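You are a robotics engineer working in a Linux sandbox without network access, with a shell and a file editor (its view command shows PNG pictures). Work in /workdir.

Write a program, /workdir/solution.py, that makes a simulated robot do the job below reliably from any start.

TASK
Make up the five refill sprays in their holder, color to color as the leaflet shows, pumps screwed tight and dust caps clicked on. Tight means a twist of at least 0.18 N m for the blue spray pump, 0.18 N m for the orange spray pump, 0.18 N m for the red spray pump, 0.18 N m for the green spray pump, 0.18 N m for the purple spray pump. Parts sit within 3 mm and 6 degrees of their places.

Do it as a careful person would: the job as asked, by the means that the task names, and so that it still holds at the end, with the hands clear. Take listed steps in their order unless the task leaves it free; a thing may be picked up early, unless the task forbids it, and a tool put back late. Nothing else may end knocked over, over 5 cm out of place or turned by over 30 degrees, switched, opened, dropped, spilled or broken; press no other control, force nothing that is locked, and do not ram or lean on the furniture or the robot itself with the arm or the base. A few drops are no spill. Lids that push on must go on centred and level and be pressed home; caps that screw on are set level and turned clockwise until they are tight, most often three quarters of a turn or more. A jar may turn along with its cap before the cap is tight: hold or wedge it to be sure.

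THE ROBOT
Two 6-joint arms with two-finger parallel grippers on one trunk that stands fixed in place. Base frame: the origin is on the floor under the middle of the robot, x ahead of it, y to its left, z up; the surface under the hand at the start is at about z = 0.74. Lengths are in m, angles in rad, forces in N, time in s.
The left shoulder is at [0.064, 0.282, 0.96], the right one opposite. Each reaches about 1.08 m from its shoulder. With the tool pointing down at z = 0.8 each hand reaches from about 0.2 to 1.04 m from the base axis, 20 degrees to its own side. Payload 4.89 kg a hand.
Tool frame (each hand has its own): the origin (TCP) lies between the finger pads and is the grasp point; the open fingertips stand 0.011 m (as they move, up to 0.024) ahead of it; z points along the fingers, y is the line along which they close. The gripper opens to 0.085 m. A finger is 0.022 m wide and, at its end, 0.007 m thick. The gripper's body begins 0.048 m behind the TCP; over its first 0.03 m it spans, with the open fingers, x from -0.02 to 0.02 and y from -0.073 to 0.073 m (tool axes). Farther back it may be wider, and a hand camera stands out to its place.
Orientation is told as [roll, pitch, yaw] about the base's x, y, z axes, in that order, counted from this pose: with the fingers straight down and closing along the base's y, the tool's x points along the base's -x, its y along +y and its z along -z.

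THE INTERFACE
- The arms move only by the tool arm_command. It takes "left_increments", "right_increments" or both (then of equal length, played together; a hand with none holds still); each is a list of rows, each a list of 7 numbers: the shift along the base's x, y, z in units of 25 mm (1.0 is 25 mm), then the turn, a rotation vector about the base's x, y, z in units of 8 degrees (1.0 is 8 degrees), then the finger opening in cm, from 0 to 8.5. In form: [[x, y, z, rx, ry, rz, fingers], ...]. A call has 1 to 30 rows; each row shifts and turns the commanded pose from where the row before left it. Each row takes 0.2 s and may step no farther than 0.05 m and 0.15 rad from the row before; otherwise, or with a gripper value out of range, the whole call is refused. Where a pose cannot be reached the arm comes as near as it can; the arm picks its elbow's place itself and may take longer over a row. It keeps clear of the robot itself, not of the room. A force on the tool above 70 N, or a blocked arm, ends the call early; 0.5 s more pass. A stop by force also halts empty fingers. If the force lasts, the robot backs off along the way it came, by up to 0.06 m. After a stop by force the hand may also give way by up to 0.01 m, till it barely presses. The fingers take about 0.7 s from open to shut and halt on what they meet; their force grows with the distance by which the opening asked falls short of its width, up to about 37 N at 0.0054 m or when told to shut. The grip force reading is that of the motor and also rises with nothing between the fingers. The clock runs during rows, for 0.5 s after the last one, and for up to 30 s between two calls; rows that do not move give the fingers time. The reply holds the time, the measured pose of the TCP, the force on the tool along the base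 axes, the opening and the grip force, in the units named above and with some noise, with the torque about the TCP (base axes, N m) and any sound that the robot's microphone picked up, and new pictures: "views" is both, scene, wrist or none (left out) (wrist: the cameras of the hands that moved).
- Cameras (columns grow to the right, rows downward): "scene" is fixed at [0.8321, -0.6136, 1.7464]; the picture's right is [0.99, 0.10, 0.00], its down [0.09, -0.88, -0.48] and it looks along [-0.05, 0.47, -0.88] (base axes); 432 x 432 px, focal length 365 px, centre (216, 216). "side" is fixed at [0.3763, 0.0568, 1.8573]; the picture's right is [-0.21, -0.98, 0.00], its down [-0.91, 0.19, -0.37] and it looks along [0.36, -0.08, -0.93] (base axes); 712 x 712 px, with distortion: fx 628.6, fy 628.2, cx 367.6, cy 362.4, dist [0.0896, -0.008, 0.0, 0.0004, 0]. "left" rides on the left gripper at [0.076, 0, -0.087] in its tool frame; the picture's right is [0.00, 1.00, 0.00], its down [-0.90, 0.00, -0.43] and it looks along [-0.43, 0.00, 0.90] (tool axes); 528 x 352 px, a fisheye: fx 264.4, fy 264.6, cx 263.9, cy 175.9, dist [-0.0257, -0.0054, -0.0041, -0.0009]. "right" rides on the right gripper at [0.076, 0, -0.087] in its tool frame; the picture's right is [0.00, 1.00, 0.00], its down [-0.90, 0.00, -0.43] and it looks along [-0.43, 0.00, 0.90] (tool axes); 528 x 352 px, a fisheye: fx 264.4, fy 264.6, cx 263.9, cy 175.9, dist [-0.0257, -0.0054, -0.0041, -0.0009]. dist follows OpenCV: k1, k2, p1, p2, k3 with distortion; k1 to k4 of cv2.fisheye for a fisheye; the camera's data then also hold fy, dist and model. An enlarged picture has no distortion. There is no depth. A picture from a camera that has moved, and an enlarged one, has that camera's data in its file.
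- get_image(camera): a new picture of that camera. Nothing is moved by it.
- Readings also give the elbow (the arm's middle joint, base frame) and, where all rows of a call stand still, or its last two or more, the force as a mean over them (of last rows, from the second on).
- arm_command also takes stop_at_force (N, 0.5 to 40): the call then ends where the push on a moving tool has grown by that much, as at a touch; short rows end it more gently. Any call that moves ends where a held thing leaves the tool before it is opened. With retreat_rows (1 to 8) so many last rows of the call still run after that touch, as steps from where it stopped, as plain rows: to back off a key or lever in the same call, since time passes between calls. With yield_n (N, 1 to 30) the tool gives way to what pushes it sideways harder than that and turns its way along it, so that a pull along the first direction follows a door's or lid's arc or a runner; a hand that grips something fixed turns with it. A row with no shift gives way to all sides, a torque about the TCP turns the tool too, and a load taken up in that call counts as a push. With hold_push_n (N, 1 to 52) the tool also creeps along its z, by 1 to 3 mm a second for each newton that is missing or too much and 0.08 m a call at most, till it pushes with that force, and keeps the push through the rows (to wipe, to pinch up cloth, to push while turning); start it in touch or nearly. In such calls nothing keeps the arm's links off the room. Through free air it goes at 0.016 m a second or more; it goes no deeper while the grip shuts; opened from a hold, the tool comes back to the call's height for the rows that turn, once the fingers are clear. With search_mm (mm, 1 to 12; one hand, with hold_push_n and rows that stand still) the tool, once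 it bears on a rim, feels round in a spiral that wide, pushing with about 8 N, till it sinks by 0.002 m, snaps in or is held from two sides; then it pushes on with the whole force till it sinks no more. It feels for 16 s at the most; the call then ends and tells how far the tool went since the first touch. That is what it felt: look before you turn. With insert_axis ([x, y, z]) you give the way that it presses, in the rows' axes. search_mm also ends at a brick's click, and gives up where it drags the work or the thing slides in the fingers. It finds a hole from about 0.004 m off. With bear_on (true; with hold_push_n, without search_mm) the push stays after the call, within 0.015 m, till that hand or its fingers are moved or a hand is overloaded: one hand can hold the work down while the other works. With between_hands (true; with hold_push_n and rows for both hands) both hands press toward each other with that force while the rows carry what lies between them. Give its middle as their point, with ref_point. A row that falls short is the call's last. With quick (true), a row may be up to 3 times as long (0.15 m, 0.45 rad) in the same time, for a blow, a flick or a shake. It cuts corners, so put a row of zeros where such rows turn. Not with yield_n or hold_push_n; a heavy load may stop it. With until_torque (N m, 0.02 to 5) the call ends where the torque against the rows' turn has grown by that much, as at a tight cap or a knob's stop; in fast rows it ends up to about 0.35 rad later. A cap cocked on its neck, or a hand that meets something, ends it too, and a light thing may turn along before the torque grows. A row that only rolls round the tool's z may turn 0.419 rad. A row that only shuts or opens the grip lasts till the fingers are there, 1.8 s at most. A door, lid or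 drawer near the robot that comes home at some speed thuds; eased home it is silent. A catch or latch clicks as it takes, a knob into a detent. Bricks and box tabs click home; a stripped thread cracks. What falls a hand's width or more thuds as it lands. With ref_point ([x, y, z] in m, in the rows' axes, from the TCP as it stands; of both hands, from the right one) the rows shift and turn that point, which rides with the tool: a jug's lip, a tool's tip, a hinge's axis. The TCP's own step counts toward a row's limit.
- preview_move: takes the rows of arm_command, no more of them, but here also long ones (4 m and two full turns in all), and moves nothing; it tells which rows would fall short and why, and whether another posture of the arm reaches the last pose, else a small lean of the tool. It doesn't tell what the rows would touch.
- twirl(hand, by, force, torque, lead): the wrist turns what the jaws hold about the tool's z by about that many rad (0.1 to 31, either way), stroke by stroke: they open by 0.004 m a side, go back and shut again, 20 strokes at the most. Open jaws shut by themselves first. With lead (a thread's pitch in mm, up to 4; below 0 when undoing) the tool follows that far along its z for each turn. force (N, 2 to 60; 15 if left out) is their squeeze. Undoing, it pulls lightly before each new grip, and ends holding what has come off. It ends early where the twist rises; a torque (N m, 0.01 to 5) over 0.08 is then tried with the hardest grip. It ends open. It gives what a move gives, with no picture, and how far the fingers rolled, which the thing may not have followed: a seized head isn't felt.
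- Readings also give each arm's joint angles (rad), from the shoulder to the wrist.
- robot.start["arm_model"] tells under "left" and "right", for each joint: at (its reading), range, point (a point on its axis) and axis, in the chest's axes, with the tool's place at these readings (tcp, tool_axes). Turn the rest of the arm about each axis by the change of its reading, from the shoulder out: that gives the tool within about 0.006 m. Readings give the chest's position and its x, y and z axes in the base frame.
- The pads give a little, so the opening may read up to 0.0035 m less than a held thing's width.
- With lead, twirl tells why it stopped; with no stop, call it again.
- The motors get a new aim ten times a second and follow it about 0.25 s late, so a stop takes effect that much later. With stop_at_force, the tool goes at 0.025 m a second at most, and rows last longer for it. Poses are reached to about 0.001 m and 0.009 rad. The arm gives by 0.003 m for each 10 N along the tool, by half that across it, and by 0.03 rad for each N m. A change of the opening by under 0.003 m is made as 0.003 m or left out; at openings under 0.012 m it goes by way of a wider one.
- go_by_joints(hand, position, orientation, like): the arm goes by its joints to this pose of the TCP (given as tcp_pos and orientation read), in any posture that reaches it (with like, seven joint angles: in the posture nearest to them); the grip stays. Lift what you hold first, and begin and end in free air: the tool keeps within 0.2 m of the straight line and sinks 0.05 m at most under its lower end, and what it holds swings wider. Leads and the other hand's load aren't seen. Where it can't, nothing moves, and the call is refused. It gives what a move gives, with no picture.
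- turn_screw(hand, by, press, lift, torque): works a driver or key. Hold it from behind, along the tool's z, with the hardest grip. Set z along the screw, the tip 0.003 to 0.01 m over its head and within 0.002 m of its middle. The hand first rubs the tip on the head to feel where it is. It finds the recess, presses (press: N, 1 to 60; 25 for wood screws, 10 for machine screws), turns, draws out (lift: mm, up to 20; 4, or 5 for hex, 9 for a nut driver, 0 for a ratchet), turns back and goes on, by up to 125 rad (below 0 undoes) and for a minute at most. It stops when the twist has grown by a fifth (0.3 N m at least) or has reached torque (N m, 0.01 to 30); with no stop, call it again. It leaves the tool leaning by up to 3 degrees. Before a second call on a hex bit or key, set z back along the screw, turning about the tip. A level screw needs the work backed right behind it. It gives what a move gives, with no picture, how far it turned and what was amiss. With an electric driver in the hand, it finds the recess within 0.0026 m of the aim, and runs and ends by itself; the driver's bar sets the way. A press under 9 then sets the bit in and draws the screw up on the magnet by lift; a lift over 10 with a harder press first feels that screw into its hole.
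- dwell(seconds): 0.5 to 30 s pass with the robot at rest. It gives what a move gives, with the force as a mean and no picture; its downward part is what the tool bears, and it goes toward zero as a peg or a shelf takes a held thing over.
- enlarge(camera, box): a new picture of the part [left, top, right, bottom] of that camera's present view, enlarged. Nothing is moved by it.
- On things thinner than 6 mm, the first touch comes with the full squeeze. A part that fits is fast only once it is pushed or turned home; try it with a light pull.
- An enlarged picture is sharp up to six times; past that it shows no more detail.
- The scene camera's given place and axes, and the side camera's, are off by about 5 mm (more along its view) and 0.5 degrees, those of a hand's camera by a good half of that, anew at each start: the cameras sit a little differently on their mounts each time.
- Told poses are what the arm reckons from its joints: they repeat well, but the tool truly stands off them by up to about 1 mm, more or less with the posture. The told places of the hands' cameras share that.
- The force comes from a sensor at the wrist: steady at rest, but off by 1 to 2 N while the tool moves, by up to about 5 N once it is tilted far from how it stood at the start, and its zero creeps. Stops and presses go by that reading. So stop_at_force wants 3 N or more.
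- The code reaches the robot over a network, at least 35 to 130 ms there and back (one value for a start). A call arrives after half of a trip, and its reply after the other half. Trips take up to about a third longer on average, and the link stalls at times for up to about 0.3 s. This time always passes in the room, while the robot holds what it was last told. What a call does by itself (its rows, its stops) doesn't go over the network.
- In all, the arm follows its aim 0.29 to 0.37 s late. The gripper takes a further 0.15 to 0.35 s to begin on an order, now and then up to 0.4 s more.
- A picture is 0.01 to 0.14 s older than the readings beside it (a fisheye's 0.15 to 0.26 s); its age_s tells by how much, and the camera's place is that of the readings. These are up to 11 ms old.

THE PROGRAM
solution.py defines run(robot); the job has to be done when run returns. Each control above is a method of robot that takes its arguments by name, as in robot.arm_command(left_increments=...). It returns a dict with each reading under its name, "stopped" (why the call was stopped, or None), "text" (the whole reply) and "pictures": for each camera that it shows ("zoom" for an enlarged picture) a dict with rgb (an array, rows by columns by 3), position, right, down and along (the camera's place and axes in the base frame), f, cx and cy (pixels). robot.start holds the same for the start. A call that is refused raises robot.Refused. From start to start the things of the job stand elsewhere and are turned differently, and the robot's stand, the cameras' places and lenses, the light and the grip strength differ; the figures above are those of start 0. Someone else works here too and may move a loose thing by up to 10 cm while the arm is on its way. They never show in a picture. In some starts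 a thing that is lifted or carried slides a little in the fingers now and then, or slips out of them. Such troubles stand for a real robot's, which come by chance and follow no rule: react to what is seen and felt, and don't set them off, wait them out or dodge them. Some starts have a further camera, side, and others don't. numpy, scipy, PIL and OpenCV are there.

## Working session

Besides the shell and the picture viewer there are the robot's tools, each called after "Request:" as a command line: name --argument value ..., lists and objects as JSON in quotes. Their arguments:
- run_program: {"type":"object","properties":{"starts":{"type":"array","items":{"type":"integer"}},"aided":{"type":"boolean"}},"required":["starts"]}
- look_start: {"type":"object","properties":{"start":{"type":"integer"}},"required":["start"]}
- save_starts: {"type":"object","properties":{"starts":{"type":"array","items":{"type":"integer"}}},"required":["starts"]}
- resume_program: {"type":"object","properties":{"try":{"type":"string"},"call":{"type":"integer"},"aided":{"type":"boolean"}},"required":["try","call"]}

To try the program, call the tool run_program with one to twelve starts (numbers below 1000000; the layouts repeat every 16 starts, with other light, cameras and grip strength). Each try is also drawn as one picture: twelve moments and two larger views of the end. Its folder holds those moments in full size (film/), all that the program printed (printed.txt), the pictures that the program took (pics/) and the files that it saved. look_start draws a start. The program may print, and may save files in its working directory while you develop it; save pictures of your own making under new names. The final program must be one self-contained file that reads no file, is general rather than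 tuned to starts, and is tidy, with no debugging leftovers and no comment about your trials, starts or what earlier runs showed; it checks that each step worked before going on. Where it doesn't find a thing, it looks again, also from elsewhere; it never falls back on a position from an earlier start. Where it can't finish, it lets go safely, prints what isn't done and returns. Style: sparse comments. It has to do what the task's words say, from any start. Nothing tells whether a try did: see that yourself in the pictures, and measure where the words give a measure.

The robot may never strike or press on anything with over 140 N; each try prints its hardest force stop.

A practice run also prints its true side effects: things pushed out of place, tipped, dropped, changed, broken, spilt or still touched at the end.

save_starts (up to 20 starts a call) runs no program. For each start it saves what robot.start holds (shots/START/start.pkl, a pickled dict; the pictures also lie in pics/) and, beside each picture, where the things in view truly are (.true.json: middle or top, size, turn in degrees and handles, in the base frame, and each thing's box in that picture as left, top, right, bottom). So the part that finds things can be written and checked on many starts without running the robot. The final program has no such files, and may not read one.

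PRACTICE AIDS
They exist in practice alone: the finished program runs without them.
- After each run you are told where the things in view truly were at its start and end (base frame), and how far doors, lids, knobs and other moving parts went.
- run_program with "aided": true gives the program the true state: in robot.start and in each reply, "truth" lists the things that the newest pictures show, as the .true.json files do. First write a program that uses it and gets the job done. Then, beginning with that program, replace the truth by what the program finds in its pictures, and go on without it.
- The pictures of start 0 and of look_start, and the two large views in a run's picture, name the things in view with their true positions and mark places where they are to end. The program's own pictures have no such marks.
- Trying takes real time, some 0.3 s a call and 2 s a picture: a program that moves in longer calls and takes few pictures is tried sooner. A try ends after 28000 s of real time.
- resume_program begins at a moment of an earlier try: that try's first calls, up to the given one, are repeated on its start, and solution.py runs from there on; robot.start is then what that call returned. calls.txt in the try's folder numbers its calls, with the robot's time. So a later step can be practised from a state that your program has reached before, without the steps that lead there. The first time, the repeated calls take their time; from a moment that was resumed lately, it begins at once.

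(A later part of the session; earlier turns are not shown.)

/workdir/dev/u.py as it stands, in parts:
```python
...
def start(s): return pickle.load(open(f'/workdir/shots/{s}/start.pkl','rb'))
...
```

View /workdir/v/a.png

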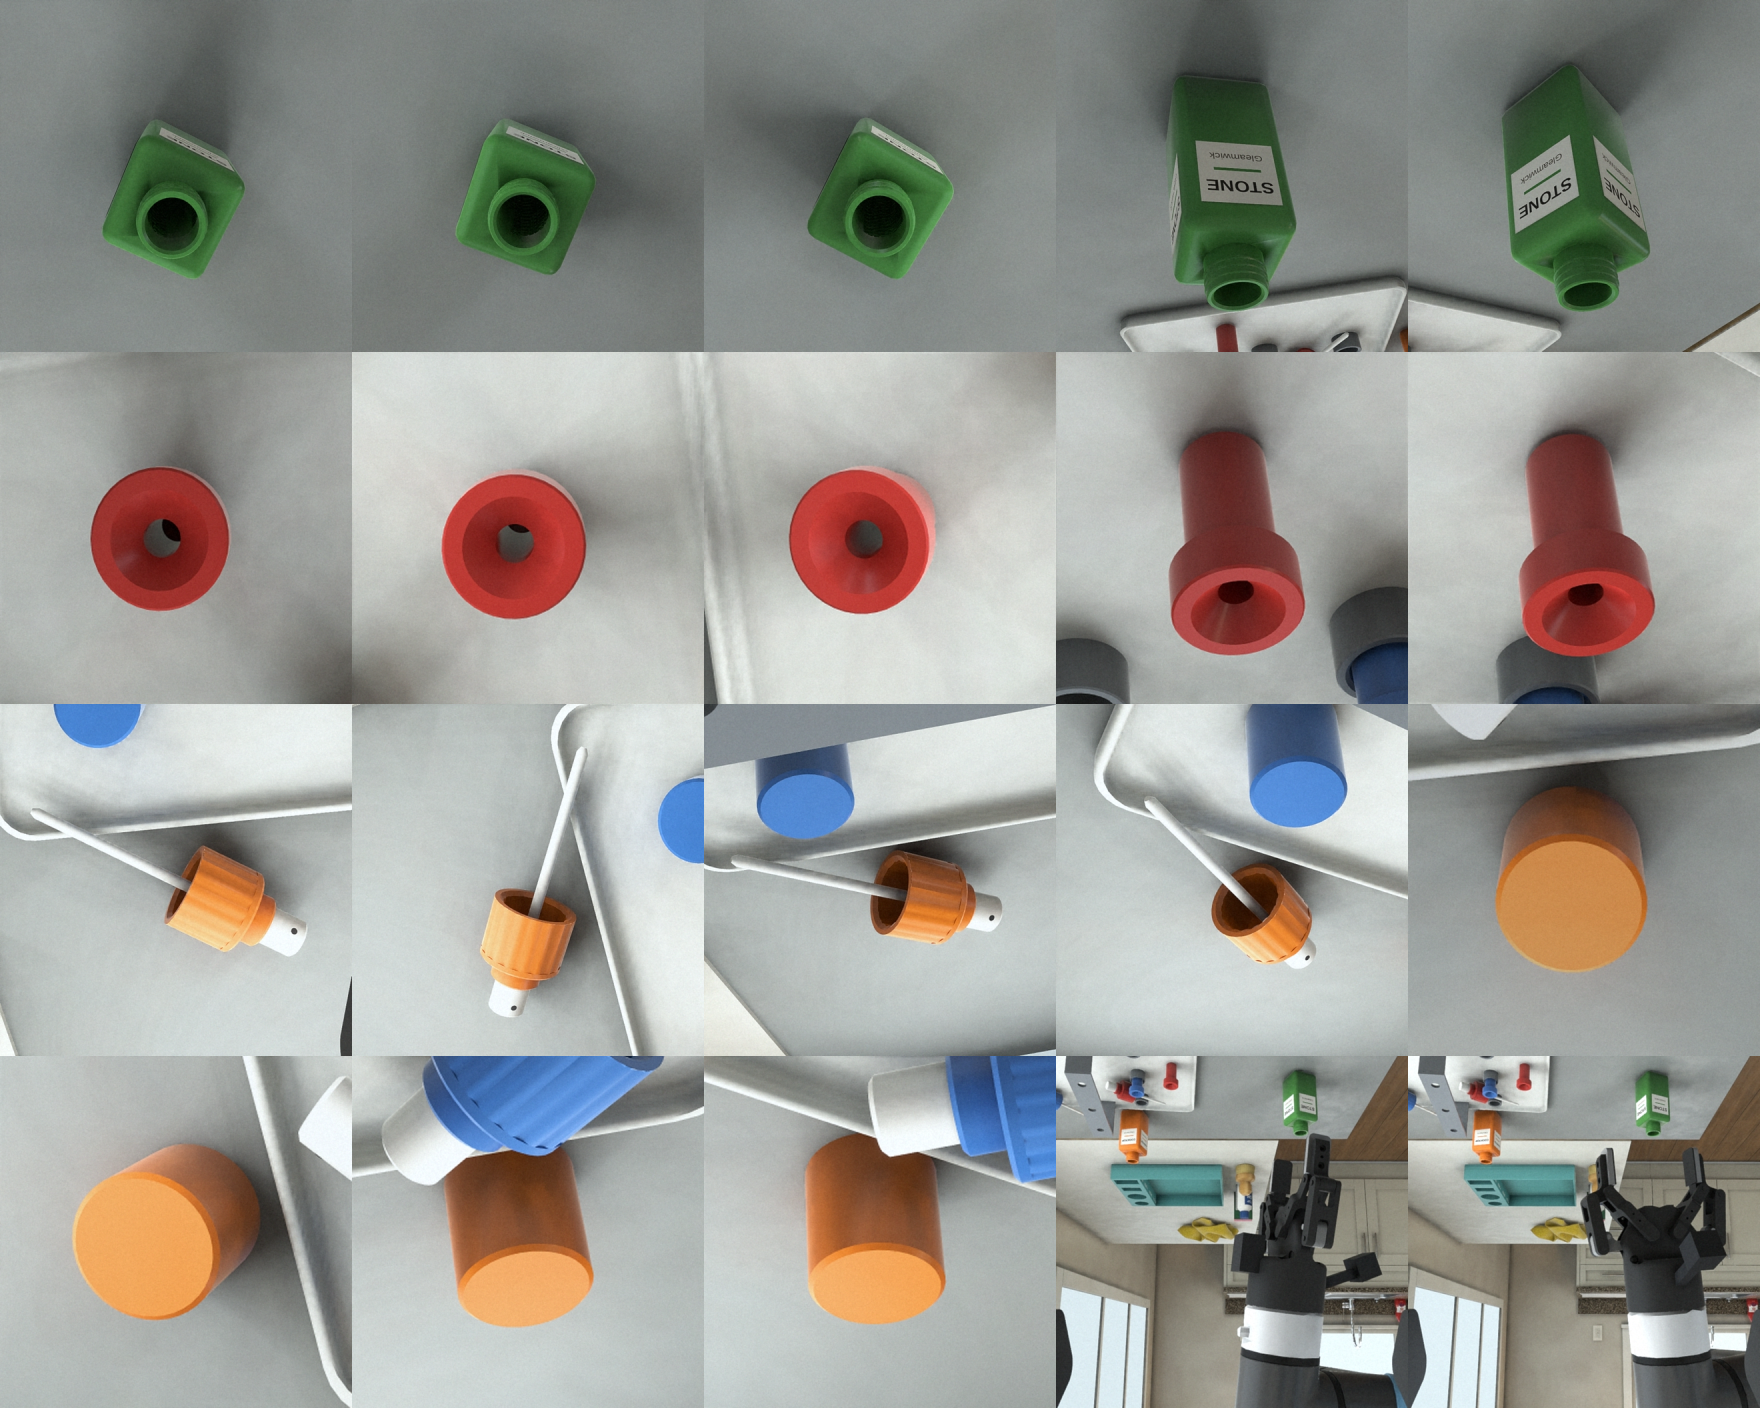

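View /workdir/v/b.png

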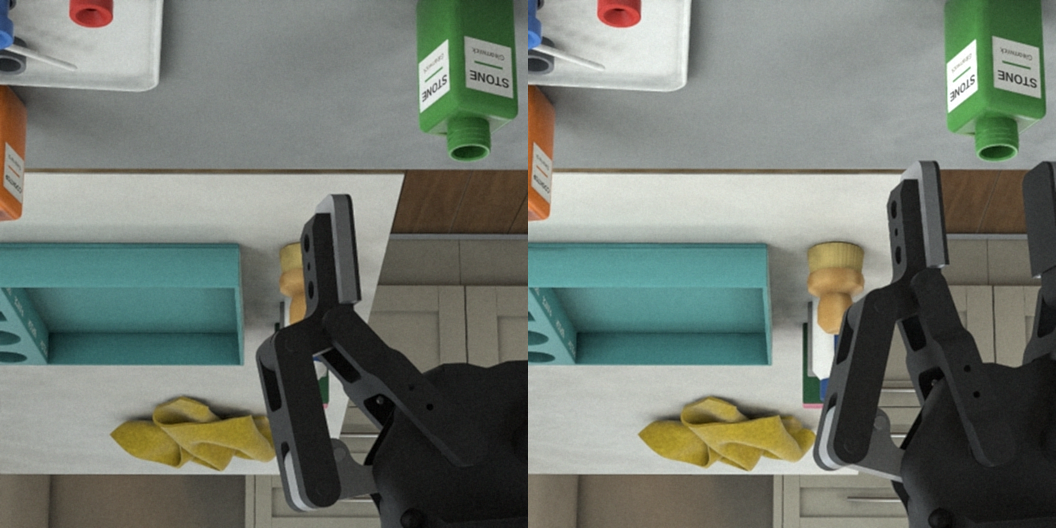

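```bash
cd /workdir; cat > dev/lib2.py <<'E'
import numpy as np, pickle, cv2
from scipy.spatial.transform import Rotation as Rot
R0=np.diag([-1.,1,-1])
UP=np.array([0,0,1.])
def rot(o): return Rot.from_euler('xyz',o).as_matrix()@R0
def Rz(a): return Rot.from_rotvec([0,0,a]).as_matrix()
def Rv(v): return Rot.from_rotvec(v).as_matrix()
def unit(v): v=np.asarray(v,float); return v/np.linalg.norm(v,axis=-1,keepdims=True)
def project(c,P):
    d=np.asarray(P,float)-c['position']; x,y,z=d@c['right'],d@c['down'],d@c['along']
    if c.get('model')=='fisheye':
        r=np.hypot(x,y)+1e-12; th=np.arctan2(r,z); k=c['dist']
        s=th*(1+k[0]*th**2+k[1]*th**4+k[2]*th**6+k[3]*th**8)/r
    else: s=1/z
    return np.stack([c['cx']+c['f']*x*s,c['cy']+c.get('fy',c['f'])*y*s],-1)
SIDE={'left':1,'right':-1}
def wrist(h,p,z):
    s=SIDE[h]; w=p-.2421*z-[.06,.42*s,.96]
    phi=np.arctan2(w[1],w[0])+s*np.arcsin(.134/np.hypot(w[0],w[1]))
    r=np.array([np.cos(phi),np.sin(phi),0]); l=np.array([-r[1],r[0],0])
    return w,phi,r,l,unit(np.cross(z,l))
def ik(h,p,R):
    z=R[:,2]; w,phi,r,l,a=wrist(h,p,z); w1=w-.1*a; rad=w1@r
    c3=(rad**2+w1[2]**2-.425**2-.392**2)/(2*.425*.392)
    q3=np.arccos(np.clip(c3,-1,1)); q2=np.arctan2(rad,w1[2])-np.arctan2(.392*np.sin(q3),.425+.392*np.cos(q3))
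    return np.array([phi,q2,q3,q2+q3+np.arctan2(a[2],a@r),np.arccos(z@l),np.arctan2(-R[:,0]@np.cross(a,z),-R[:,0]@a)])
def frame(h,p,z,roll):
    a=wrist(h,p,z)[4]; x=-np.cos(roll)*a-np.sin(roll)*np.cross(a,z)
    return np.stack([x,np.cross(z,x),z],1)
class B:
    def __init__(s,robot):
        s.r=robot; s.last=robot.start; s.g={h:robot.start[h+'_grip_width'] for h in('left','right')}
        s.log=[]; s.mount={}
        for h in s.g:
            c=robot.start['pictures'][h]; p,R=s.pose(h)
            s.mount[h]=dict(c,position=R.T@(c['position']-p),right=R.T@c['right'],down=R.T@c['down'],along=R.T@c['along'])
    def pose(s,h): return np.array(s.last[h+'_tcp_pos']),rot(s.last[h+'_orientation'])
    def cam(s,h):
        p,R=s.pose(h); m=s.mount[h]
        return dict(m,position=p+R@m['position'],right=R@m['right'],down=R@m['down'],along=R@m['along'])
    def show(s,h,tag=''):
        print(tag,h,'t',s.last['t'],'at',s.last[h+'_tcp_pos'],s.last[h+'_orientation'],'F',s.last[h+'_force'],'M',s.last[h+'_moment'],'w',s.last[h+'_grip_width'],s.last[h+'_finger_force'],{k:v for k,v in s.last.items() if not k.startswith(('left','right','chest')) and k not in('t','text','truth','pictures') and v is not None})
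    def move(s,h,p=None,R=None,g=None,step=.045,n=None,still=2,**k):
        p0,Ra=s.pose(h)
        p=p0 if p is None else np.array(p,float); R=Ra if R is None else R
        if g is not None: s.g[h]=g
        r0,r1=ik(h,p0,Ra)[5],ik(h,p,R)[5]
        n=n or int(max(1,np.ceil(np.linalg.norm(p-p0)/step)))
        while True:
            P=[p0+(p-p0)*t for t in np.linspace(0,1,n+1)]
            Rs=[frame(h,q,unit(Ra[:,2]*(1-t)+R[:,2]*t),r0+(r1-r0)*t) for q,t in zip(P,np.linspace(0,1,n+1))]
            W=[Rot.from_matrix(b@a.T).as_rotvec() for a,b in zip(Rs,Rs[1:])]
            if max(np.linalg.norm(w) for w in W)<.145: break
            n+=1
        gg=min(8.5,s.g[h]*100)
        rows=[[float(x) for x in list((p-p0)/n/.025)+list(np.degrees(w)/8)+[gg]] for w in W]+[[0]*6+[gg]]*still
        while rows:
            s.last=s.r.arm_command(**{h+'_increments':rows[:30]},**k); rows=rows[30:]
            if s.last['stopped']: break
        q,Q=s.pose(h)
        s.show(h,'err %s %s'%(np.round((q-p)*1000,1),np.round(Rot.from_matrix(Q@R.T).as_rotvec(),3)))
        return s.last
    def box(s,h,box,tag=''):
        try: z=s.r.enlarge(camera=h,box=box)['pictures']['zoom']
        except s.r.Refused as e: print('refused',box,e); return
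        s.log.append(dict(z,tag=tag,hand=h,pose=s.pose(h),box=box,w=s.last[h+'_grip_width'],q=s.last[h+'_joint angles'])); return z
    def zoom(s,h,P,rad,tag=''):
        c=s.cam(h); u=project(c,P); r=c['f']*rad/np.linalg.norm(np.array(P)-c['position'])
        return s.box(h,[int(max(0,u[0]-r)),int(max(0,u[1]-r)),int(min(528,u[0]+r)),int(min(352,u[1]+r))],tag)
    def pic(s,h,tag=''):
        z=s.r.get_image(camera=h)['pictures'][h]
        s.log.append(dict(z,tag=tag,hand=h,pose=s.pose(h))); return z
    def dump(s,name='log.pkl'): pickle.dump(s.log,open(name,'wb'))
E
cat dev/lib2.py > solution.py; cat >> solution.py <<'E'
def run(robot):
    b=B(robot)
    H=[np.array(t['centre']) for t in robot.start['truth'] if 'holder' in t['name']][0]+[0,0,.02]
    park={'left':[.38,.45,1.12],'right':[.38,-.29,1.12]}
    for h in park: b.move(h,park[h],R0)
    for h,ys in (('left',(.48,.2)),('right',(-.28,-.06))):
        s=SIDE[h]
        for x,y,lean in ((.52,ys[0],.1),(.8,ys[0],.1),(.8,ys[1],0),(.52,ys[1],0)):
            if h=='right': lean*=3
            b.move(h,[x,y,1.12],Rv([s*lean,0,0])@R0)
            b.box(h,[94,40,434,220],'survey')
            print(np.round(ik(h,*b.pose(h)),3),b.last[h+'_joint angles'])
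        for yaw,tilt,dist in ((0,0,.3),(-1.3,0,.17),(0,.6,.2),(1.3,0,.17)):
            R=Rz(yaw)@Rv([0,-tilt,0])@R0
            b.move(h,H-R@(np.array([-.2,0,.98])*dist+[.076,0,-.087]),R)
            b.zoom(h,H,dist*.45,'holder')
        b.move(h,park[h],R0)
    b.dump()
E
```

```text
(no output)
```

Request:
run_program --starts '[0,1,2,3,4,5,6,7,8,9,10,11]' --aided true

```text
start 0: the program ran to its end; ended at 57 s after 36 calls; force stops 0; side effects: none; picture: runs/004_start0/film.png
truly, at the start (base frame, m): bottle holder middle [0.732, -0.065, 0.76], turned 55.0 degrees; blue refill bottle middle [0.824, 0.477, 0.789], turned -152.0 degrees; blue refill pod middle [0.695, 0.252, 0.762], turned 13.0 degrees; orange refill bottle middle [0.644, 0.481, 0.789], turned 175.0 degrees; orange refill pod middle [0.854, 0.348, 0.762], turned 101.0 degrees; red refill bottle middle [0.807, -0.536, 0.789], turned 108.0 degrees; red refill pod middle [0.698, 0.435, 0.758], turned -115.0 degrees; green refill bottle middle [0.493, 0.37, 0.789], turned -19.0 degrees; green refill pod middle [0.698, -0.388, 0.762], turned 47.0 degrees; purple refill bottle middle [1.036, -0.293, 0.789], turned 174.0 degrees; purple refill pod middle [0.694, -0.32, 0.762], turned -90.0 degrees; blue spray pump middle [0.939, 0.327, 0.756], turned -153.0 degrees; blue dust cap middle [0.796, 0.159, 0.754], turned -92.0 degrees; orange spray pump middle [0.637, 0.18, 0.769], turned 65.0 degrees; orange dust cap middle [0.547, 0.095, 0.754], turned 28.0 degrees; red spray pump middle [0.78, 0.289, 0.759], turned -124.0 degrees
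truly, at the end (base frame, m): bottle holder middle [0.732, -0.065, 0.76], turned 55.0 degrees; blue refill bottle middle [0.824, 0.477, 0.789], turned -152.0 degrees; blue refill pod middle [0.695, 0.252, 0.762], turned 13.0 degrees; orange refill bottle middle [0.644, 0.481, 0.789], turned 175.0 degrees; orange refill pod middle [0.854, 0.348, 0.762], turned 101.0 degrees; red refill bottle middle [0.807, -0.536, 0.789], turned 108.0 degrees; red refill pod middle [0.698, 0.435, 0.758], turned -115.0 degrees; green refill bottle middle [0.493, 0.37, 0.789], turned -19.0 degrees; green refill pod middle [0.698, -0.388, 0.762], turned 47.0 degrees; purple refill bottle middle [1.036, -0.293, 0.789], turned 174.0 degrees; purple refill pod middle [0.694, -0.32, 0.762], turned -90.0 degrees; blue spray pump middle [0.939, 0.327, 0.756], turned -153.0 degrees; blue dust cap middle [0.796, 0.159, 0.754], turned -92.0 degrees; orange spray pump middle [0.637, 0.18, 0.769], turned 65.0 degrees; orange dust cap middle [0.547, 0.095, 0.754], turned 28.0 degrees; red spray pump middle [0.78, 0.289, 0.759], turned -124.0 degrees
1 0.2 0.6] [-0.002  0.001 -0.   ] left t 20.5 at [0.7433, -0.1053, 0.8602] [-0.002, -0.002, -1.3] F [0.4, -0.2, -0.5] M [0.03, 0.06, 0.01] w 0.0851 0.1 {}
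err [-0.2  0.  -0.6] [ 0.007 -0.001  0.001] left t 23.9 at [0.7, -0.065, 0.8897] [0.009, -0.601, -0.004] F [1.5, -0.1, 0.1] M [0.01, 0.19, 0.01] w 0.0851 0.1 {}
err [-0.4  0.3  0.2] [-0.    -0.001  0.002] left t 27.4 at [0.7428, -0.0242, 0.8598] [-0.001, 0.0, 1.302] F [0.0, -0.2, 0.3] M [0.02, -0.01, 0.0] w 0.0851 0.1 {}
err [-0.2 -0.1 -0.1] [ 0.    -0.002  0.002] left t 31.6 at [0.3798, 0.4499, 1.1199] [0.0, -0.002, 0.002] F [0.6, -0.5, -0.3] M [0.08, 0.09, -0.01] w 0.0851 0.0 {}
err [-0.2  0.5 -0.4] [ 0.001 -0.    -0.002] right t 33.5 at [0.5198, -0.2795, 1.1196] [-0.299, 0.0, -0.002] F [-1.1, 0.4, -1.2] M [-0.11, -0.15, 0.07] w 0.0851 0.0 {}
[ 0.164 -0.006  1.651  1.594  1.866 -0.173] [0.162, -0.007, 0.0, 1.651, 1.595, 1.864, 0.171]
err [ 0.2 -1.   0.6] [ 0.003 -0.    -0.002] right t 36.1 at [0.8002, -0.281, 1.1206] [-0.297, 0.0, -0.002] F [-1.5, 0.2, -1.3] M [-0.09, -0.21, 0.09] w 0.0851 0.1 {}
[ 0.101  0.694  0.701  1.363  1.866 -0.108] [0.101, 0.693, 0.0, 0.702, 1.365, 1.868, 0.106]
err [-0.7  0.  -0.1] [-0.005 -0.004  0.007] right t 38.3 at [0.7993, -0.06, 1.1199] [-0.005, -0.004, 0.007] F [-0.2, -0.1, -0.3] M [0.03, -0.05, 0.0] w 0.0851 0.0 {}
[ 0.291  1.027  0.062  1.091  1.577 -0.284] [0.291, 1.03, 0.0, 0.054, 1.087, 1.578, 0.284]
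err [ 1.  -0.2  0.5] [ 0.003  0.002 -0.004] right t 41.1 at [0.521, -0.0602, 1.1205] [0.003, 0.002, -0.004] F [0.0, 0.0, -0.2] M [0.0, 0.01, -0.01] w 0.0851 0.1 {}
[ 0.43   0.183  1.426  1.609  1.567 -0.434] [0.429, 0.183, 0.0, 1.426, 1.609, 1.567, 0.433]
err [ 0.1  0.2 -1.3] [ 0.002 -0.    -0.002] right t 43.5 at [0.7481, -0.0648, 0.9857] [0.002, 0.0, -0.002] F [0.2, 0.3, -0.3] M [-0.05, 0.03, 0.0] w 0.0851 0.1 {}
err [-0.4 -0.   0.9] [-0.001  0.006  0.005] right t 46.5 at [0.7428, -0.1055, 0.8605] [-0.006, 0.001, -1.295] F [0.1, -0.3, 0.1] M [0.04, 0.02, 0.01] w 0.0851 0.1 {}
err [ 0.   0.8 -0.2] [ 0.     0.001 -0.002] right t 49.9 at [0.7002, -0.0642, 0.8901] [0.0, -0.599, -0.002] F [0.0, -2.5, 0.2] M [0.33, 0.02, 0.19] w 0.0851 0.1 {}
err [-0.5  0.2 -0.3] [-0.001  0.002  0.002] right t 53.3 at [0.7427, -0.0243, 0.8593] [0.002, 0.002, 1.302] F [-0.1, -0.6, -0.3] M [0.08, -0.02, 0.0] w 0.0851 0.2 {}
err [ 0.7  0.1 -0.3] [ 0.004 -0.006 -0.002] right t 57.0 at [0.3807, -0.2899, 1.1197] [0.004, -0.006, -0.002] F [-0.2, -0.2, 0.0] M [0.03, -0.02, -0.01] w 0.0851 0.0 {}

start 1: the program ran to its end; ended at 56 s after 36 calls; force stops 0; side effects: none; picture: runs/004_start1/film.png
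truly, at the start (base frame, m): bottle holder middle [0.742, 0.06, 0.76], turned -90.0 degrees; blue refill bottle middle [0.841, 0.145, 0.789], turned 113.0 degrees; blue refill pod middle [0.694, 0.39, 0.762], turned -90.0 degrees; orange refill bottle middle [0.698, 0.553, 0.789], turned -126.0 degrees; orange refill pod middle [0.559, 0.549, 0.758], turned 0.0 degrees; red refill bottle middle [0.642, -0.328, 0.793], turned 180.0 degrees; red refill pod middle [0.823, 0.37, 0.762], turned -160.0 degrees; green refill bottle middle [0.978, 0.428, 0.789], turned 86.0 degrees; green refill pod middle [0.698, -0.282, 0.762], turned -28.0 degrees; purple refill bottle middle [0.959, -0.212, 0.789], turned 24.0 degrees; purple refill pod middle [0.694, -0.22, 0.762], turned -90.0 degrees; blue spray pump middle [0.559, 0.174, 0.756], turned 106.0 degrees; blue dust cap middle [0.632, 0.444, 0.758], turned 71.0 degrees; orange spray pump middle [0.644, 0.102, 0.756], turned -87.0 degrees; orange dust cap middle [0.531, 0.13, 0.754], turned -83.0 degrees; red spray pump middle [0.774, 0.368, 0.759], turned 119.0 degrees
truly, at the end (base frame, m): bottle holder middle [0.742, 0.06, 0.76], turned -90.0 degrees; blue refill bottle middle [0.841, 0.145, 0.789], turned 113.0 degrees; blue refill pod middle [0.694, 0.39, 0.762], turned -90.0 degrees; orange refill bottle middle [0.698, 0.553, 0.789], turned -126.0 degrees; orange refill pod middle [0.559, 0.549, 0.758], turned 0.0 degrees; red refill bottle middle [0.642, -0.328, 0.793], turned 180.0 degrees; red refill pod middle [0.823, 0.37, 0.762], turned -160.0 degrees; green refill bottle middle [0.978, 0.428, 0.789], turned 86.0 degrees; green refill pod middle [0.698, -0.282, 0.762], turned -28.0 degrees; purple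 refill bottle middle [0.959, -0.212, 0.789], turned 24.0 degrees; purple refill pod middle [0.694, -0.22, 0.762], turned -90.0 degrees; blue spray pump middle [0.559, 0.174, 0.756], turned 106.0 degrees; blue dust cap middle [0.632, 0.444, 0.758], turned 71.0 degrees; orange spray pump middle [0.644, 0.102, 0.756], turned -87.0 degrees; orange dust cap middle [0.531, 0.13, 0.754], turned -83.0 degrees; red spray pump middle [0.774, 0.368, 0.759], turned 119.0 degrees
02, 0.0] w 0.0853 0.1 {}
err [ 0.2 -0.7 -0.3] [ 0.004 -0.001  0.001] left t 19.6 at [0.7534, 0.0188, 0.8593] [0.002, 0.004, -1.299] F [0.6, 0.6, 0.2] M [-0.07, 0.09, 0.01] w 0.0853 0.1 {}
err [ 0.3 -0.2  0.2] [-0.002 -0.006 -0.002] left t 23.1 at [0.7105, 0.0598, 0.8905] [-0.003, -0.606, 0.0] F [1.1, -0.4, -0.4] M [0.06, 0.06, 0.0] w 0.0853 0.1 {}
err [ 0.1  0.1 -0.1] [-0.004 -0.001  0.002] left t 26.5 at [0.7533, 0.1006, 0.8595] [-0.002, 0.004, 1.302] F [0.0, 0.0, 0.1] M [-0.02, -0.02, 0.01] w 0.0853 0.1 {}
err [-0.3 -0.1 -0.6] [ 0.005 -0.002  0.   ] left t 30.3 at [0.3797, 0.4499, 1.1194] [0.005, -0.002, 0.0] F [0.4, 0.5, -0.5] M [-0.04, 0.04, -0.03] w 0.0853 0.0 {}
err [ 0.1  0.2 -0.7] [-0.002  0.002 -0.003] right t 32.2 at [0.5201, -0.2798, 1.1193] [-0.302, 0.002, -0.003] F [0.1, -0.1, 0.5] M [0.03, 0.03, -0.01] w 0.0853 0.1 {}
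[ 0.164 -0.004  1.649  1.592  1.868 -0.175] [0.164, -0.003, 0.0, 1.649, 1.593, 1.868, 0.176]
err [-0.2 -0.4 -0.2] [-0.002  0.     0.   ] right t 34.8 at [0.7998, -0.2804, 1.1198] [-0.302, 0.0, 0.0] F [0.0, 0.1, 0.7] M [0.0, 0.03, 0.0] w 0.0853 0.0 {}
[ 0.104  0.693  0.705  1.366  1.871 -0.108] [0.103, 0.693, 0.0, 0.705, 1.367, 1.871, 0.108]
err [-0.2  0.3  0.5] [ 0.004 -0.005  0.002] right t 37.0 at [0.7998, -0.0597, 1.1205] [0.004, -0.005, 0.002] F [-0.5, -0.1, 0.8] M [0.03, -0.08, 0.01] w 0.0853 0.1 {}
[ 0.289  1.014  0.087  1.107  1.568 -0.287] [0.29, 1.019, 0.0, 0.075, 1.1, 1.569, 0.288]
err [ 0.2  0.6 -0.4] [-0.002  0.004 -0.002] right t 39.8 at [0.5202, -0.0594, 1.1196] [-0.002, 0.004, -0.002] F [0.1, 0.5, 0.4] M [-0.06, 0.02, 0.0] w 0.0853 0.0 {}
[ 0.433  0.186  1.425  1.606  1.571 -0.435] [0.433, 0.185, 0.0, 1.426, 1.607, 1.571, 0.435]
err [-0.2 -0.2  0.1] [-0.    -0.002 -0.002] right t 42.4 at [0.7578, 0.0598, 0.9871] [0.0, -0.002, -0.002] F [-0.1, -0.1, 1.1] M [0.01, 0.0, 0.02] w 0.0853 0.0 {}
err [ 0.6 -0.1  0.4] [-0.001  0.002 -0.   ] right t 45.4 at [0.7538, 0.0194, 0.86] [-0.002, 0.0, -1.3] F [0.1, -0.3, 0.8] M [0.04, 0.03, 0.0] w 0.0853 0.0 {}
err [-0.6  0.7  0.3] [0.001 0.    0.001] right t 48.9 at [0.7096, 0.0607, 0.8906] [0.001, -0.6, 0.0] F [1.8, 0.2, -0.4] M [0.03, 0.21, 0.05] w 0.0853 0.0 {}
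err [ 0.2 -0.9  0.2] [ 0.002  0.006 -0.001] right t 52.3 at [0.7534, 0.0996, 0.8598] [0.006, 0.0, 1.299] F [0.0, 0.1, 0.8] M [-0.01, 0.01, 0.0] w 0.0853 0.1 {}
err [-0.9  0.9  0.1] [-0.005 -0.     0.005] right t 56.2 at [0.3791, -0.2891, 1.1201] [-0.005, 0.0, 0.005] F [0.3, -0.1, 0.8] M [0.02, 0.06, 0.0] w 0.0853 0.1 {}

start 2: the program ran to its end; ended at 58 s after 36 calls; force stops 0; side effects: none; picture: runs/004_start2/film.png
truly, at the start (base frame, m): bottle holder middle [0.801, 0.0, 0.76], turned -92.0 degrees; blue refill bottle middle [0.874, 0.312, 0.793], turned -65.0 degrees; blue refill pod middle [0.744, 0.34, 0.762], turned -90.0 degrees; orange refill bottle middle [0.876, 0.508, 0.789], turned 63.0 degrees; orange refill pod middle [0.704, 0.348, 0.762], turned 14.0 degrees; red refill bottle middle [0.694, -0.053, 0.789], turned 86.0 degrees; red refill pod middle [0.729, 0.512, 0.758], turned -154.0 degrees; green refill bottle middle [0.607, 0.117, 0.789], turned -173.0 degrees; green refill pod middle [0.744, -0.37, 0.762], turned -90.0 degrees; purple refill bottle middle [0.657, -0.161, 0.789], turned 178.0 degrees; purple refill pod middle [0.744, -0.27, 0.762], turned -90.0 degrees; blue spray pump middle [1.049, 0.282, 0.755], turned 138.0 degrees; blue dust cap middle [0.59, 0.199, 0.754], turned -80.0 degrees; orange spray pump middle [0.684, 0.046, 0.756], turned -69.0 degrees; orange dust cap middle [0.6, 0.464, 0.754], turned 77.0 degrees; red spray pump middle [0.81, 0.34, 0.805], turned -90.0 degrees
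truly, at the end (base frame, m): bottle holder middle [0.801, 0.0, 0.76], turned -92.0 degrees; blue refill bottle middle [0.874, 0.312, 0.793], turned -65.0 degrees; blue refill pod middle [0.744, 0.34, 0.762], turned -90.0 degrees; orange refill bottle middle [0.876, 0.508, 0.789], turned 63.0 degrees; orange refill pod middle [0.704, 0.348, 0.762], turned 14.0 degrees; red refill bottle middle [0.694, -0.053, 0.789], turned 86.0 degrees; red refill pod middle [0.729, 0.512, 0.758], turned -154.0 degrees; green refill bottle middle [0.607, 0.117, 0.789], turned -173.0 degrees; green refill pod middle [0.744, -0.37, 0.762], turned -90.0 degrees; purple refill bottle middle [0.657, -0.161, 0.789], turned 178.0 degrees; purple refill pod middle [0.744, -0.27, 0.762], turned -90.0 degrees; blue spray pump middle [1.049, 0.282, 0.755], turned 138.0 degrees; blue dust cap middle [0.59, 0.199, 0.754], turned -80.0 degrees; orange spray pump middle [0.684, 0.046, 0.756], turned -69.0 degrees; orange dust cap middle [0.6, 0.464, 0.754], turned 77.0 degrees; red spray pump middle [0.81, 0.34, 0.805], turned -90.0 degrees
851 0.1 {}
err [ 0.3  0.3 -0.3] [ 0.001  0.002 -0.001] left t 21.0 at [0.8125, -0.0402, 0.8593] [-0.002, 0.002, -1.301] F [-0.4, -0.1, 1.1] M [0.02, -0.06, 0.01] w 0.0851 0.1 {}
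err [-0.2  0.8  0.4] [-0.002 -0.005  0.003] left t 24.4 at [0.769, 0.0008, 0.8907] [-0.003, -0.605, 0.005] F [-0.6, 0.4, 0.1] M [-0.08, -0.02, -0.03] w 0.0851 0.1 {}
err [-0.   0.2 -0.2] [-0.002  0.003 -0.002] left t 27.8 at [0.8122, 0.0407, 0.8594] [0.002, 0.003, 1.298] F [-0.5, 0.0, 0.0] M [0.01, -0.09, 0.01] w 0.0851 0.1 {}
err [ 0.1 -0.9  0.5] [-0.     0.002  0.002] left t 32.0 at [0.3801, 0.4491, 1.1205] [0.0, 0.002, 0.002] F [-0.6, -1.0, -0.4] M [0.17, -0.09, 0.01] w 0.0851 0.1 {}
err [0.5 0.8 0.1] [ 0.     0.002 -0.   ] right t 33.9 at [0.5205, -0.2792, 1.1201] [-0.3, 0.002, 0.0] F [-0.1, -0.2, 0.2] M [0.01, -0.02, 0.0] w 0.0851 0.0 {}
[ 0.164 -0.003  1.646  1.591  1.866 -0.172] [0.164, -0.003, 0.0, 1.646, 1.59, 1.868, 0.173]
err [-0.7 -0.8  0. ] [-0.002 -0.002 -0.002] right t 36.5 at [0.7993, -0.2808, 1.12] [-0.302, -0.002, -0.002] F [-0.3, -0.3, 0.2] M [0.01, -0.06, 0.01] w 0.0851 0.1 {}
[ 0.103  0.69   0.711  1.37   1.871 -0.11 ] [0.103, 0.689, 0.0, 0.712, 1.37, 1.873, 0.11]
err [-0.1  0.3  0.3] [ 0.007 -0.002  0.002] right t 39.0 at [0.7999, -0.0597, 1.1203] [0.007, -0.002, 0.002] F [0.4, -0.1, 0.0] M [0.02, 0.05, 0.0] w 0.0851 0.0 {}
[ 0.288  1.026  0.063  1.093  1.565 -0.286] [0.288, 1.021, 0.0, 0.072, 1.098, 1.564, 0.284]
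err [-0.3  0.2  0.8] [-0.002 -0.     0.002] right t 41.7 at [0.5197, -0.0598, 1.1208] [-0.002, 0.0, 0.002] F [0.4, -0.2, 0.1] M [0.04, 0.07, -0.01] w 0.0851 0.1 {}
[ 0.434  0.182  1.427  1.608  1.573 -0.432] [0.435, 0.183, 0.0, 1.426, 1.607, 1.573, 0.431]
err [ 0.3  0.3 -0.9] [-0.002  0.002 -0.007] right t 44.5 at [0.8173, 0.0003, 0.9861] [-0.002, 0.002, -0.007] F [-0.2, -0.6, 0.1] M [0.07, -0.02, -0.01] w 0.0851 0.1 {}
err [0.1 0.2 0.1] [-0.002 -0.001  0.005] right t 47.6 at [0.8123, -0.0403, 0.8597] [0.0, -0.002, -1.295] F [0.4, 0.0, 0.5] M [0.02, 0.07, 0.01] w 0.0851 0.1 {}
err [0.  0.6 0.8] [ 0.     0.001 -0.005] right t 51.0 at [0.7692, 0.0006, 0.8911] [0.0, -0.599, -0.005] F [1.2, -1.6, 1.2] M [0.2, 0.2, 0.12] w 0.0851 0.0 {}
err [ 0.2 -0.7 -0.8] [-0.001  0.003 -0.001] right t 54.4 at [0.8124, 0.0398, 0.8588] [0.003, 0.002, 1.299] F [0.1, -0.4, 0.1] M [0.06, 0.03, -0.01] w 0.0851 0.2 {}
err [-0.8 -0.2  0.7] [0.002 0.    0.003] right t 58.4 at [0.3792, -0.2902, 1.1207] [0.002, 0.0, 0.003] F [0.7, 0.0, -0.3] M [0.02, 0.12, -0.02] w 0.0851 0.0 {}

start 3: the program ran to its end; ended at 58 s after 36 calls; force stops 0; side effects: none; picture: runs/004_start3/film.png
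truly, at the start (base frame, m): bottle holder middle [0.787, -0.045, 0.76], turned -90.0 degrees; blue refill bottle middle [0.872, 0.304, 0.793], turned -142.0 degrees; blue refill pod middle [0.744, 0.29, 0.762], turned -90.0 degrees; orange refill bottle middle [0.886, 0.146, 0.789], turned 8.0 degrees; orange refill pod middle [0.915, 0.029, 0.758], turned 140.0 degrees; red refill bottle middle [0.987, -0.345, 0.789], turned -30.0 degrees; red refill pod middle [0.596, 0.449, 0.758], turned -156.0 degrees; green refill bottle middle [1.004, 0.333, 0.789], turned -11.0 degrees; green refill pod middle [0.744, -0.42, 0.762], turned -90.0 degrees; purple refill bottle middle [0.887, -0.197, 0.789], turned 106.0 degrees; purple refill pod middle [0.744, -0.32, 0.762], turned -90.0 degrees; blue spray pump middle [0.732, 0.226, 0.76], turned 117.0 degrees; blue dust cap middle [0.872, 0.081, 0.754], turned 164.0 degrees; orange spray pump middle [0.628, 0.082, 0.756], turned 99.0 degrees; orange dust cap middle [0.606, 0.172, 0.754], turned 132.0 degrees; red spray pump middle [0.81, 0.29, 0.805], turned -90.0 degrees
truly, at the end (base frame, m): bottle holder middle [0.787, -0.045, 0.76], turned -90.0 degrees; blue refill bottle middle [0.872, 0.304, 0.793], turned -142.0 degrees; blue refill pod middle [0.744, 0.29, 0.762], turned -90.0 degrees; orange refill bottle middle [0.886, 0.146, 0.789], turned 8.0 degrees; orange refill pod middle [0.915, 0.029, 0.758], turned 140.0 degrees; red refill bottle middle [0.987, -0.345, 0.789], turned -30.0 degrees; red refill pod middle [0.596, 0.449, 0.758], turned -156.0 degrees; green refill bottle middle [1.004, 0.333, 0.789], turned -11.0 degrees; green refill pod middle [0.744, -0.42, 0.762], turned -90.0 degrees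; purple refill bottle middle [0.887, -0.197, 0.789], turned 106.0 degrees; purple refill pod middle [0.744, -0.32, 0.762], turned -90.0 degrees; blue spray pump middle [0.732, 0.226, 0.76], turned 117.0 degrees; blue dust cap middle [0.872, 0.081, 0.754], turned 164.0 degrees; orange spray pump middle [0.628, 0.082, 0.756], turned 99.0 degrees; orange dust cap middle [0.606, 0.172, 0.754], turned 132.0 degrees; red spray pump middle [0.81, 0.29, 0.805], turned -90.0 degrees
0.4  0.2] [-0.003  0.002 -0.004] left t 21.0 at [0.7985, -0.0859, 0.8598] [-0.003, -0.002, -1.304] F [0.6, -0.3, 0.1] M [0.05, 0.09, 0.02] w 0.0851 0.0 {}
err [ 0.  -0.4  0.1] [-0.002  0.005  0.   ] left t 24.4 at [0.7552, -0.0454, 0.8904] [-0.003, -0.595, 0.002] F [-0.6, 0.4, -0.1] M [-0.02, -0.08, -0.04] w 0.0851 0.1 {}
err [-0.5  0.6 -0.2] [ 0.004 -0.001 -0.002] left t 27.8 at [0.7977, -0.0039, 0.8594] [0.0, -0.004, 1.298] F [0.1, -0.2, 0.5] M [0.03, 0.01, 0.0] w 0.0851 0.1 {}
err [ 1.1 -0.2  0.6] [-0.002 -0.002  0.005] left t 32.1 at [0.3811, 0.4498, 1.1206] [-0.002, -0.002, 0.005] F [0.6, -0.6, -0.2] M [0.1, 0.07, 0.0] w 0.0851 0.0 {}
err [-0.4  0.6 -0.5] [-0.002  0.004 -0.004] right t 34.0 at [0.5196, -0.2794, 1.1195] [-0.302, 0.004, -0.004] F [-0.7, -0.1, -0.5] M [0.0, -0.11, 0.03] w 0.0851 0.1 {}
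[ 0.165 -0.003  1.647  1.588  1.868 -0.177] [0.164, -0.003, 0.0, 1.649, 1.59, 1.868, 0.176]
err [ 0.  -0.5  0.6] [-0.002 -0.     0.002] right t 36.6 at [0.8, -0.2805, 1.1206] [-0.302, 0.0, 0.002] F [-0.6, 0.6, -0.5] M [-0.09, -0.09, 0.04] w 0.0851 0.1 {}
[ 0.103  0.694  0.702  1.365  1.871 -0.106] [0.103, 0.693, 0.0, 0.703, 1.365, 1.871, 0.106]
err [ 0.3  0.5 -0.1] [ 0.007 -0.004  0.   ] right t 38.8 at [0.8003, -0.0595, 1.1199] [0.007, -0.004, 0.0] F [0.0, -0.3, -0.1] M [0.04, 0.0, 0.01] w 0.0851 0.1 {}
[ 0.288  1.017  0.082  1.105  1.565 -0.288] [0.288, 1.011, 0.0, 0.098, 1.114, 1.564, 0.288]
err [ 0.7 -0.9  0.2] [ 0.     0.    -0.002] right t 41.6 at [0.5207, -0.0609, 1.1202] [0.0, 0.0, -0.002] F [-0.3, 0.0, 0.2] M [-0.01, -0.03, 0.01] w 0.0851 0.0 {}
[ 0.431  0.182  1.429  1.611  1.571 -0.433] [0.431, 0.182, 0.0, 1.429, 1.611, 1.571, 0.433]
err [-0.5 -0.1 -0.5] [-0.003 -0.004 -0.002] right t 44.2 at [0.8025, -0.0451, 0.9865] [-0.003, -0.004, -0.002] F [-0.2, 0.2, 0.0] M [-0.05, -0.04, 0.0] w 0.0851 0.2 {}
err [-0.   0.1  0.9] [0.003 0.003 0.003] right t 47.3 at [0.7982, -0.0854, 0.8605] [-0.002, 0.004, -1.297] F [-0.5, -0.1, 0.9] M [0.0, -0.08, 0.01] w 0.0851 0.2 {}
err [ 0.1  0.4 -0.2] [-0.002 -0.    -0.001] right t 50.7 at [0.7553, -0.0446, 0.8901] [-0.002, -0.6, 0.0] F [-0.5, -0.5, 0.2] M [0.08, -0.03, 0.06] w 0.0851 0.2 {}
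err [-0.6 -0.3 -0.2] [0.003 0.006 0.004] right t 54.1 at [0.7976, -0.0048, 0.8594] [0.007, -0.001, 1.304] F [-0.3, 0.2, 0.3] M [-0.03, -0.05, 0.0] w 0.0851 0.0 {}
err [ 0.3  0.6 -1.6] [-0.005  0.002 -0.005] right t 58.0 at [0.3803, -0.2894, 1.1184] [-0.005, 0.002, -0.005] F [-0.1, 0.3, -0.4] M [-0.05, -0.01, 0.0] w 0.0851 0.0 {}

start 4: the program ran to its end; ended at 56 s after 36 calls; force stops 0; side effects: none; picture: runs/004_start4/film.png
truly, at the start (base frame, m): bottle holder middle [0.742, -0.09, 0.76], turned -90.0 degrees; blue refill bottle middle [1.012, 0.225, 0.789], turned -70.0 degrees; blue refill pod middle [0.694, 0.24, 0.762], turned -90.0 degrees; orange refill bottle middle [0.828, 0.296, 0.793], turned -137.0 degrees; orange refill pod middle [0.842, -0.017, 0.758], turned 46.0 degrees; red refill bottle middle [0.711, -0.562, 0.789], turned 175.0 degrees; red refill pod middle [0.71, 0.41, 0.758], turned 180.0 degrees; green refill bottle middle [0.511, 0.051, 0.789], turned 132.0 degrees; green refill pod middle [0.711, -0.478, 0.762], turned -89.0 degrees; purple refill bottle middle [0.569, -0.231, 0.789], turned 28.0 degrees; purple refill pod middle [0.734, -0.439, 0.762], turned 4.0 degrees; blue spray pump middle [0.656, 0.373, 0.755], turned 122.0 degrees; blue dust cap middle [0.841, 0.069, 0.754], turned 129.0 degrees; orange spray pump middle [0.76, 0.138, 0.805], turned -134.0 degrees; orange dust cap middle [0.765, 0.405, 0.754], turned -152.0 degrees; red spray pump middle [0.787, 0.231, 0.76], turned -88.0 degrees
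truly, at the end (base frame, m): bottle holder middle [0.742, -0.09, 0.76], turned -90.0 degrees; blue refill bottle middle [1.012, 0.225, 0.789], turned -70.0 degrees; blue refill pod middle [0.694, 0.24, 0.762], turned -90.0 degrees; orange refill bottle middle [0.828, 0.296, 0.793], turned -137.0 degrees; orange refill pod middle [0.842, -0.017, 0.758], turned 46.0 degrees; red refill bottle middle [0.711, -0.562, 0.789], turned 175.0 degrees; red refill pod middle [0.71, 0.41, 0.758], turned 180.0 degrees; green refill bottle middle [0.511, 0.051, 0.789], turned 132.0 degrees; green refill pod middle [0.711, -0.478, 0.762], turned -89.0 degrees; purple refill bottle middle [0.569, -0.231, 0.789], turned 28.0 degrees; purple refill pod middle [0.734, -0.439, 0.762], turned 4.0 degrees; blue spray pump middle [0.656, 0.373, 0.755], turned 122.0 degrees; blue dust cap middle [0.841, 0.069, 0.754], turned 129.0 degrees; orange spray pump middle [0.76, 0.138, 0.805], turned -134.0 degrees; orange dust cap middle [0.765, 0.405, 0.754], turned -152.0 degrees; red spray pump middle [0.787, 0.231, 0.76], turned -88.0 degrees
 0.0853 0.0 {}
err [-0.4  0.7  0.8] [0.004 0.005 0.01 ] left t 20.3 at [0.7528, -0.1298, 0.8604] [-0.004, 0.005, -1.29] F [0.3, -0.6, 0.6] M [0.08, 0.05, 0.0] w 0.0853 0.0 {}
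err [ 0.1 -0.5 -0.2] [ 0.006 -0.005 -0.006] left t 23.6 at [0.7103, -0.0905, 0.8901] [0.007, -0.605, -0.01] F [1.0, 0.2, -1.2] M [0.03, 0.01, 0.02] w 0.0853 0.0 {}
err [-0.8 -0.5 -0.2] [0.002 0.001 0.002] left t 26.9 at [0.7524, -0.05, 0.8594] [0.002, -0.002, 1.302] F [0.6, -0.3, 0.7] M [0.04, 0.09, 0.0] w 0.0853 0.1 {}
err [ 0.  -1.  -0.4] [-0.003  0.004  0.004] left t 31.2 at [0.38, 0.449, 1.1196] [-0.003, 0.004, 0.004] F [0.5, -0.9, 0.3] M [0.14, 0.07, -0.01] w 0.0853 0.0 {}
err [-0.1  0.2  0.1] [0.002 0.    0.   ] right t 33.0 at [0.5199, -0.2798, 1.1201] [-0.298, 0.0, 0.0] F [0.6, -0.3, 0.1] M [0.03, 0.09, -0.03] w 0.0853 0.1 {}
[ 0.163 -0.007  1.65   1.594  1.865 -0.17 ] [0.162, -0.007, 0.0, 1.651, 1.593, 1.864, 0.171]
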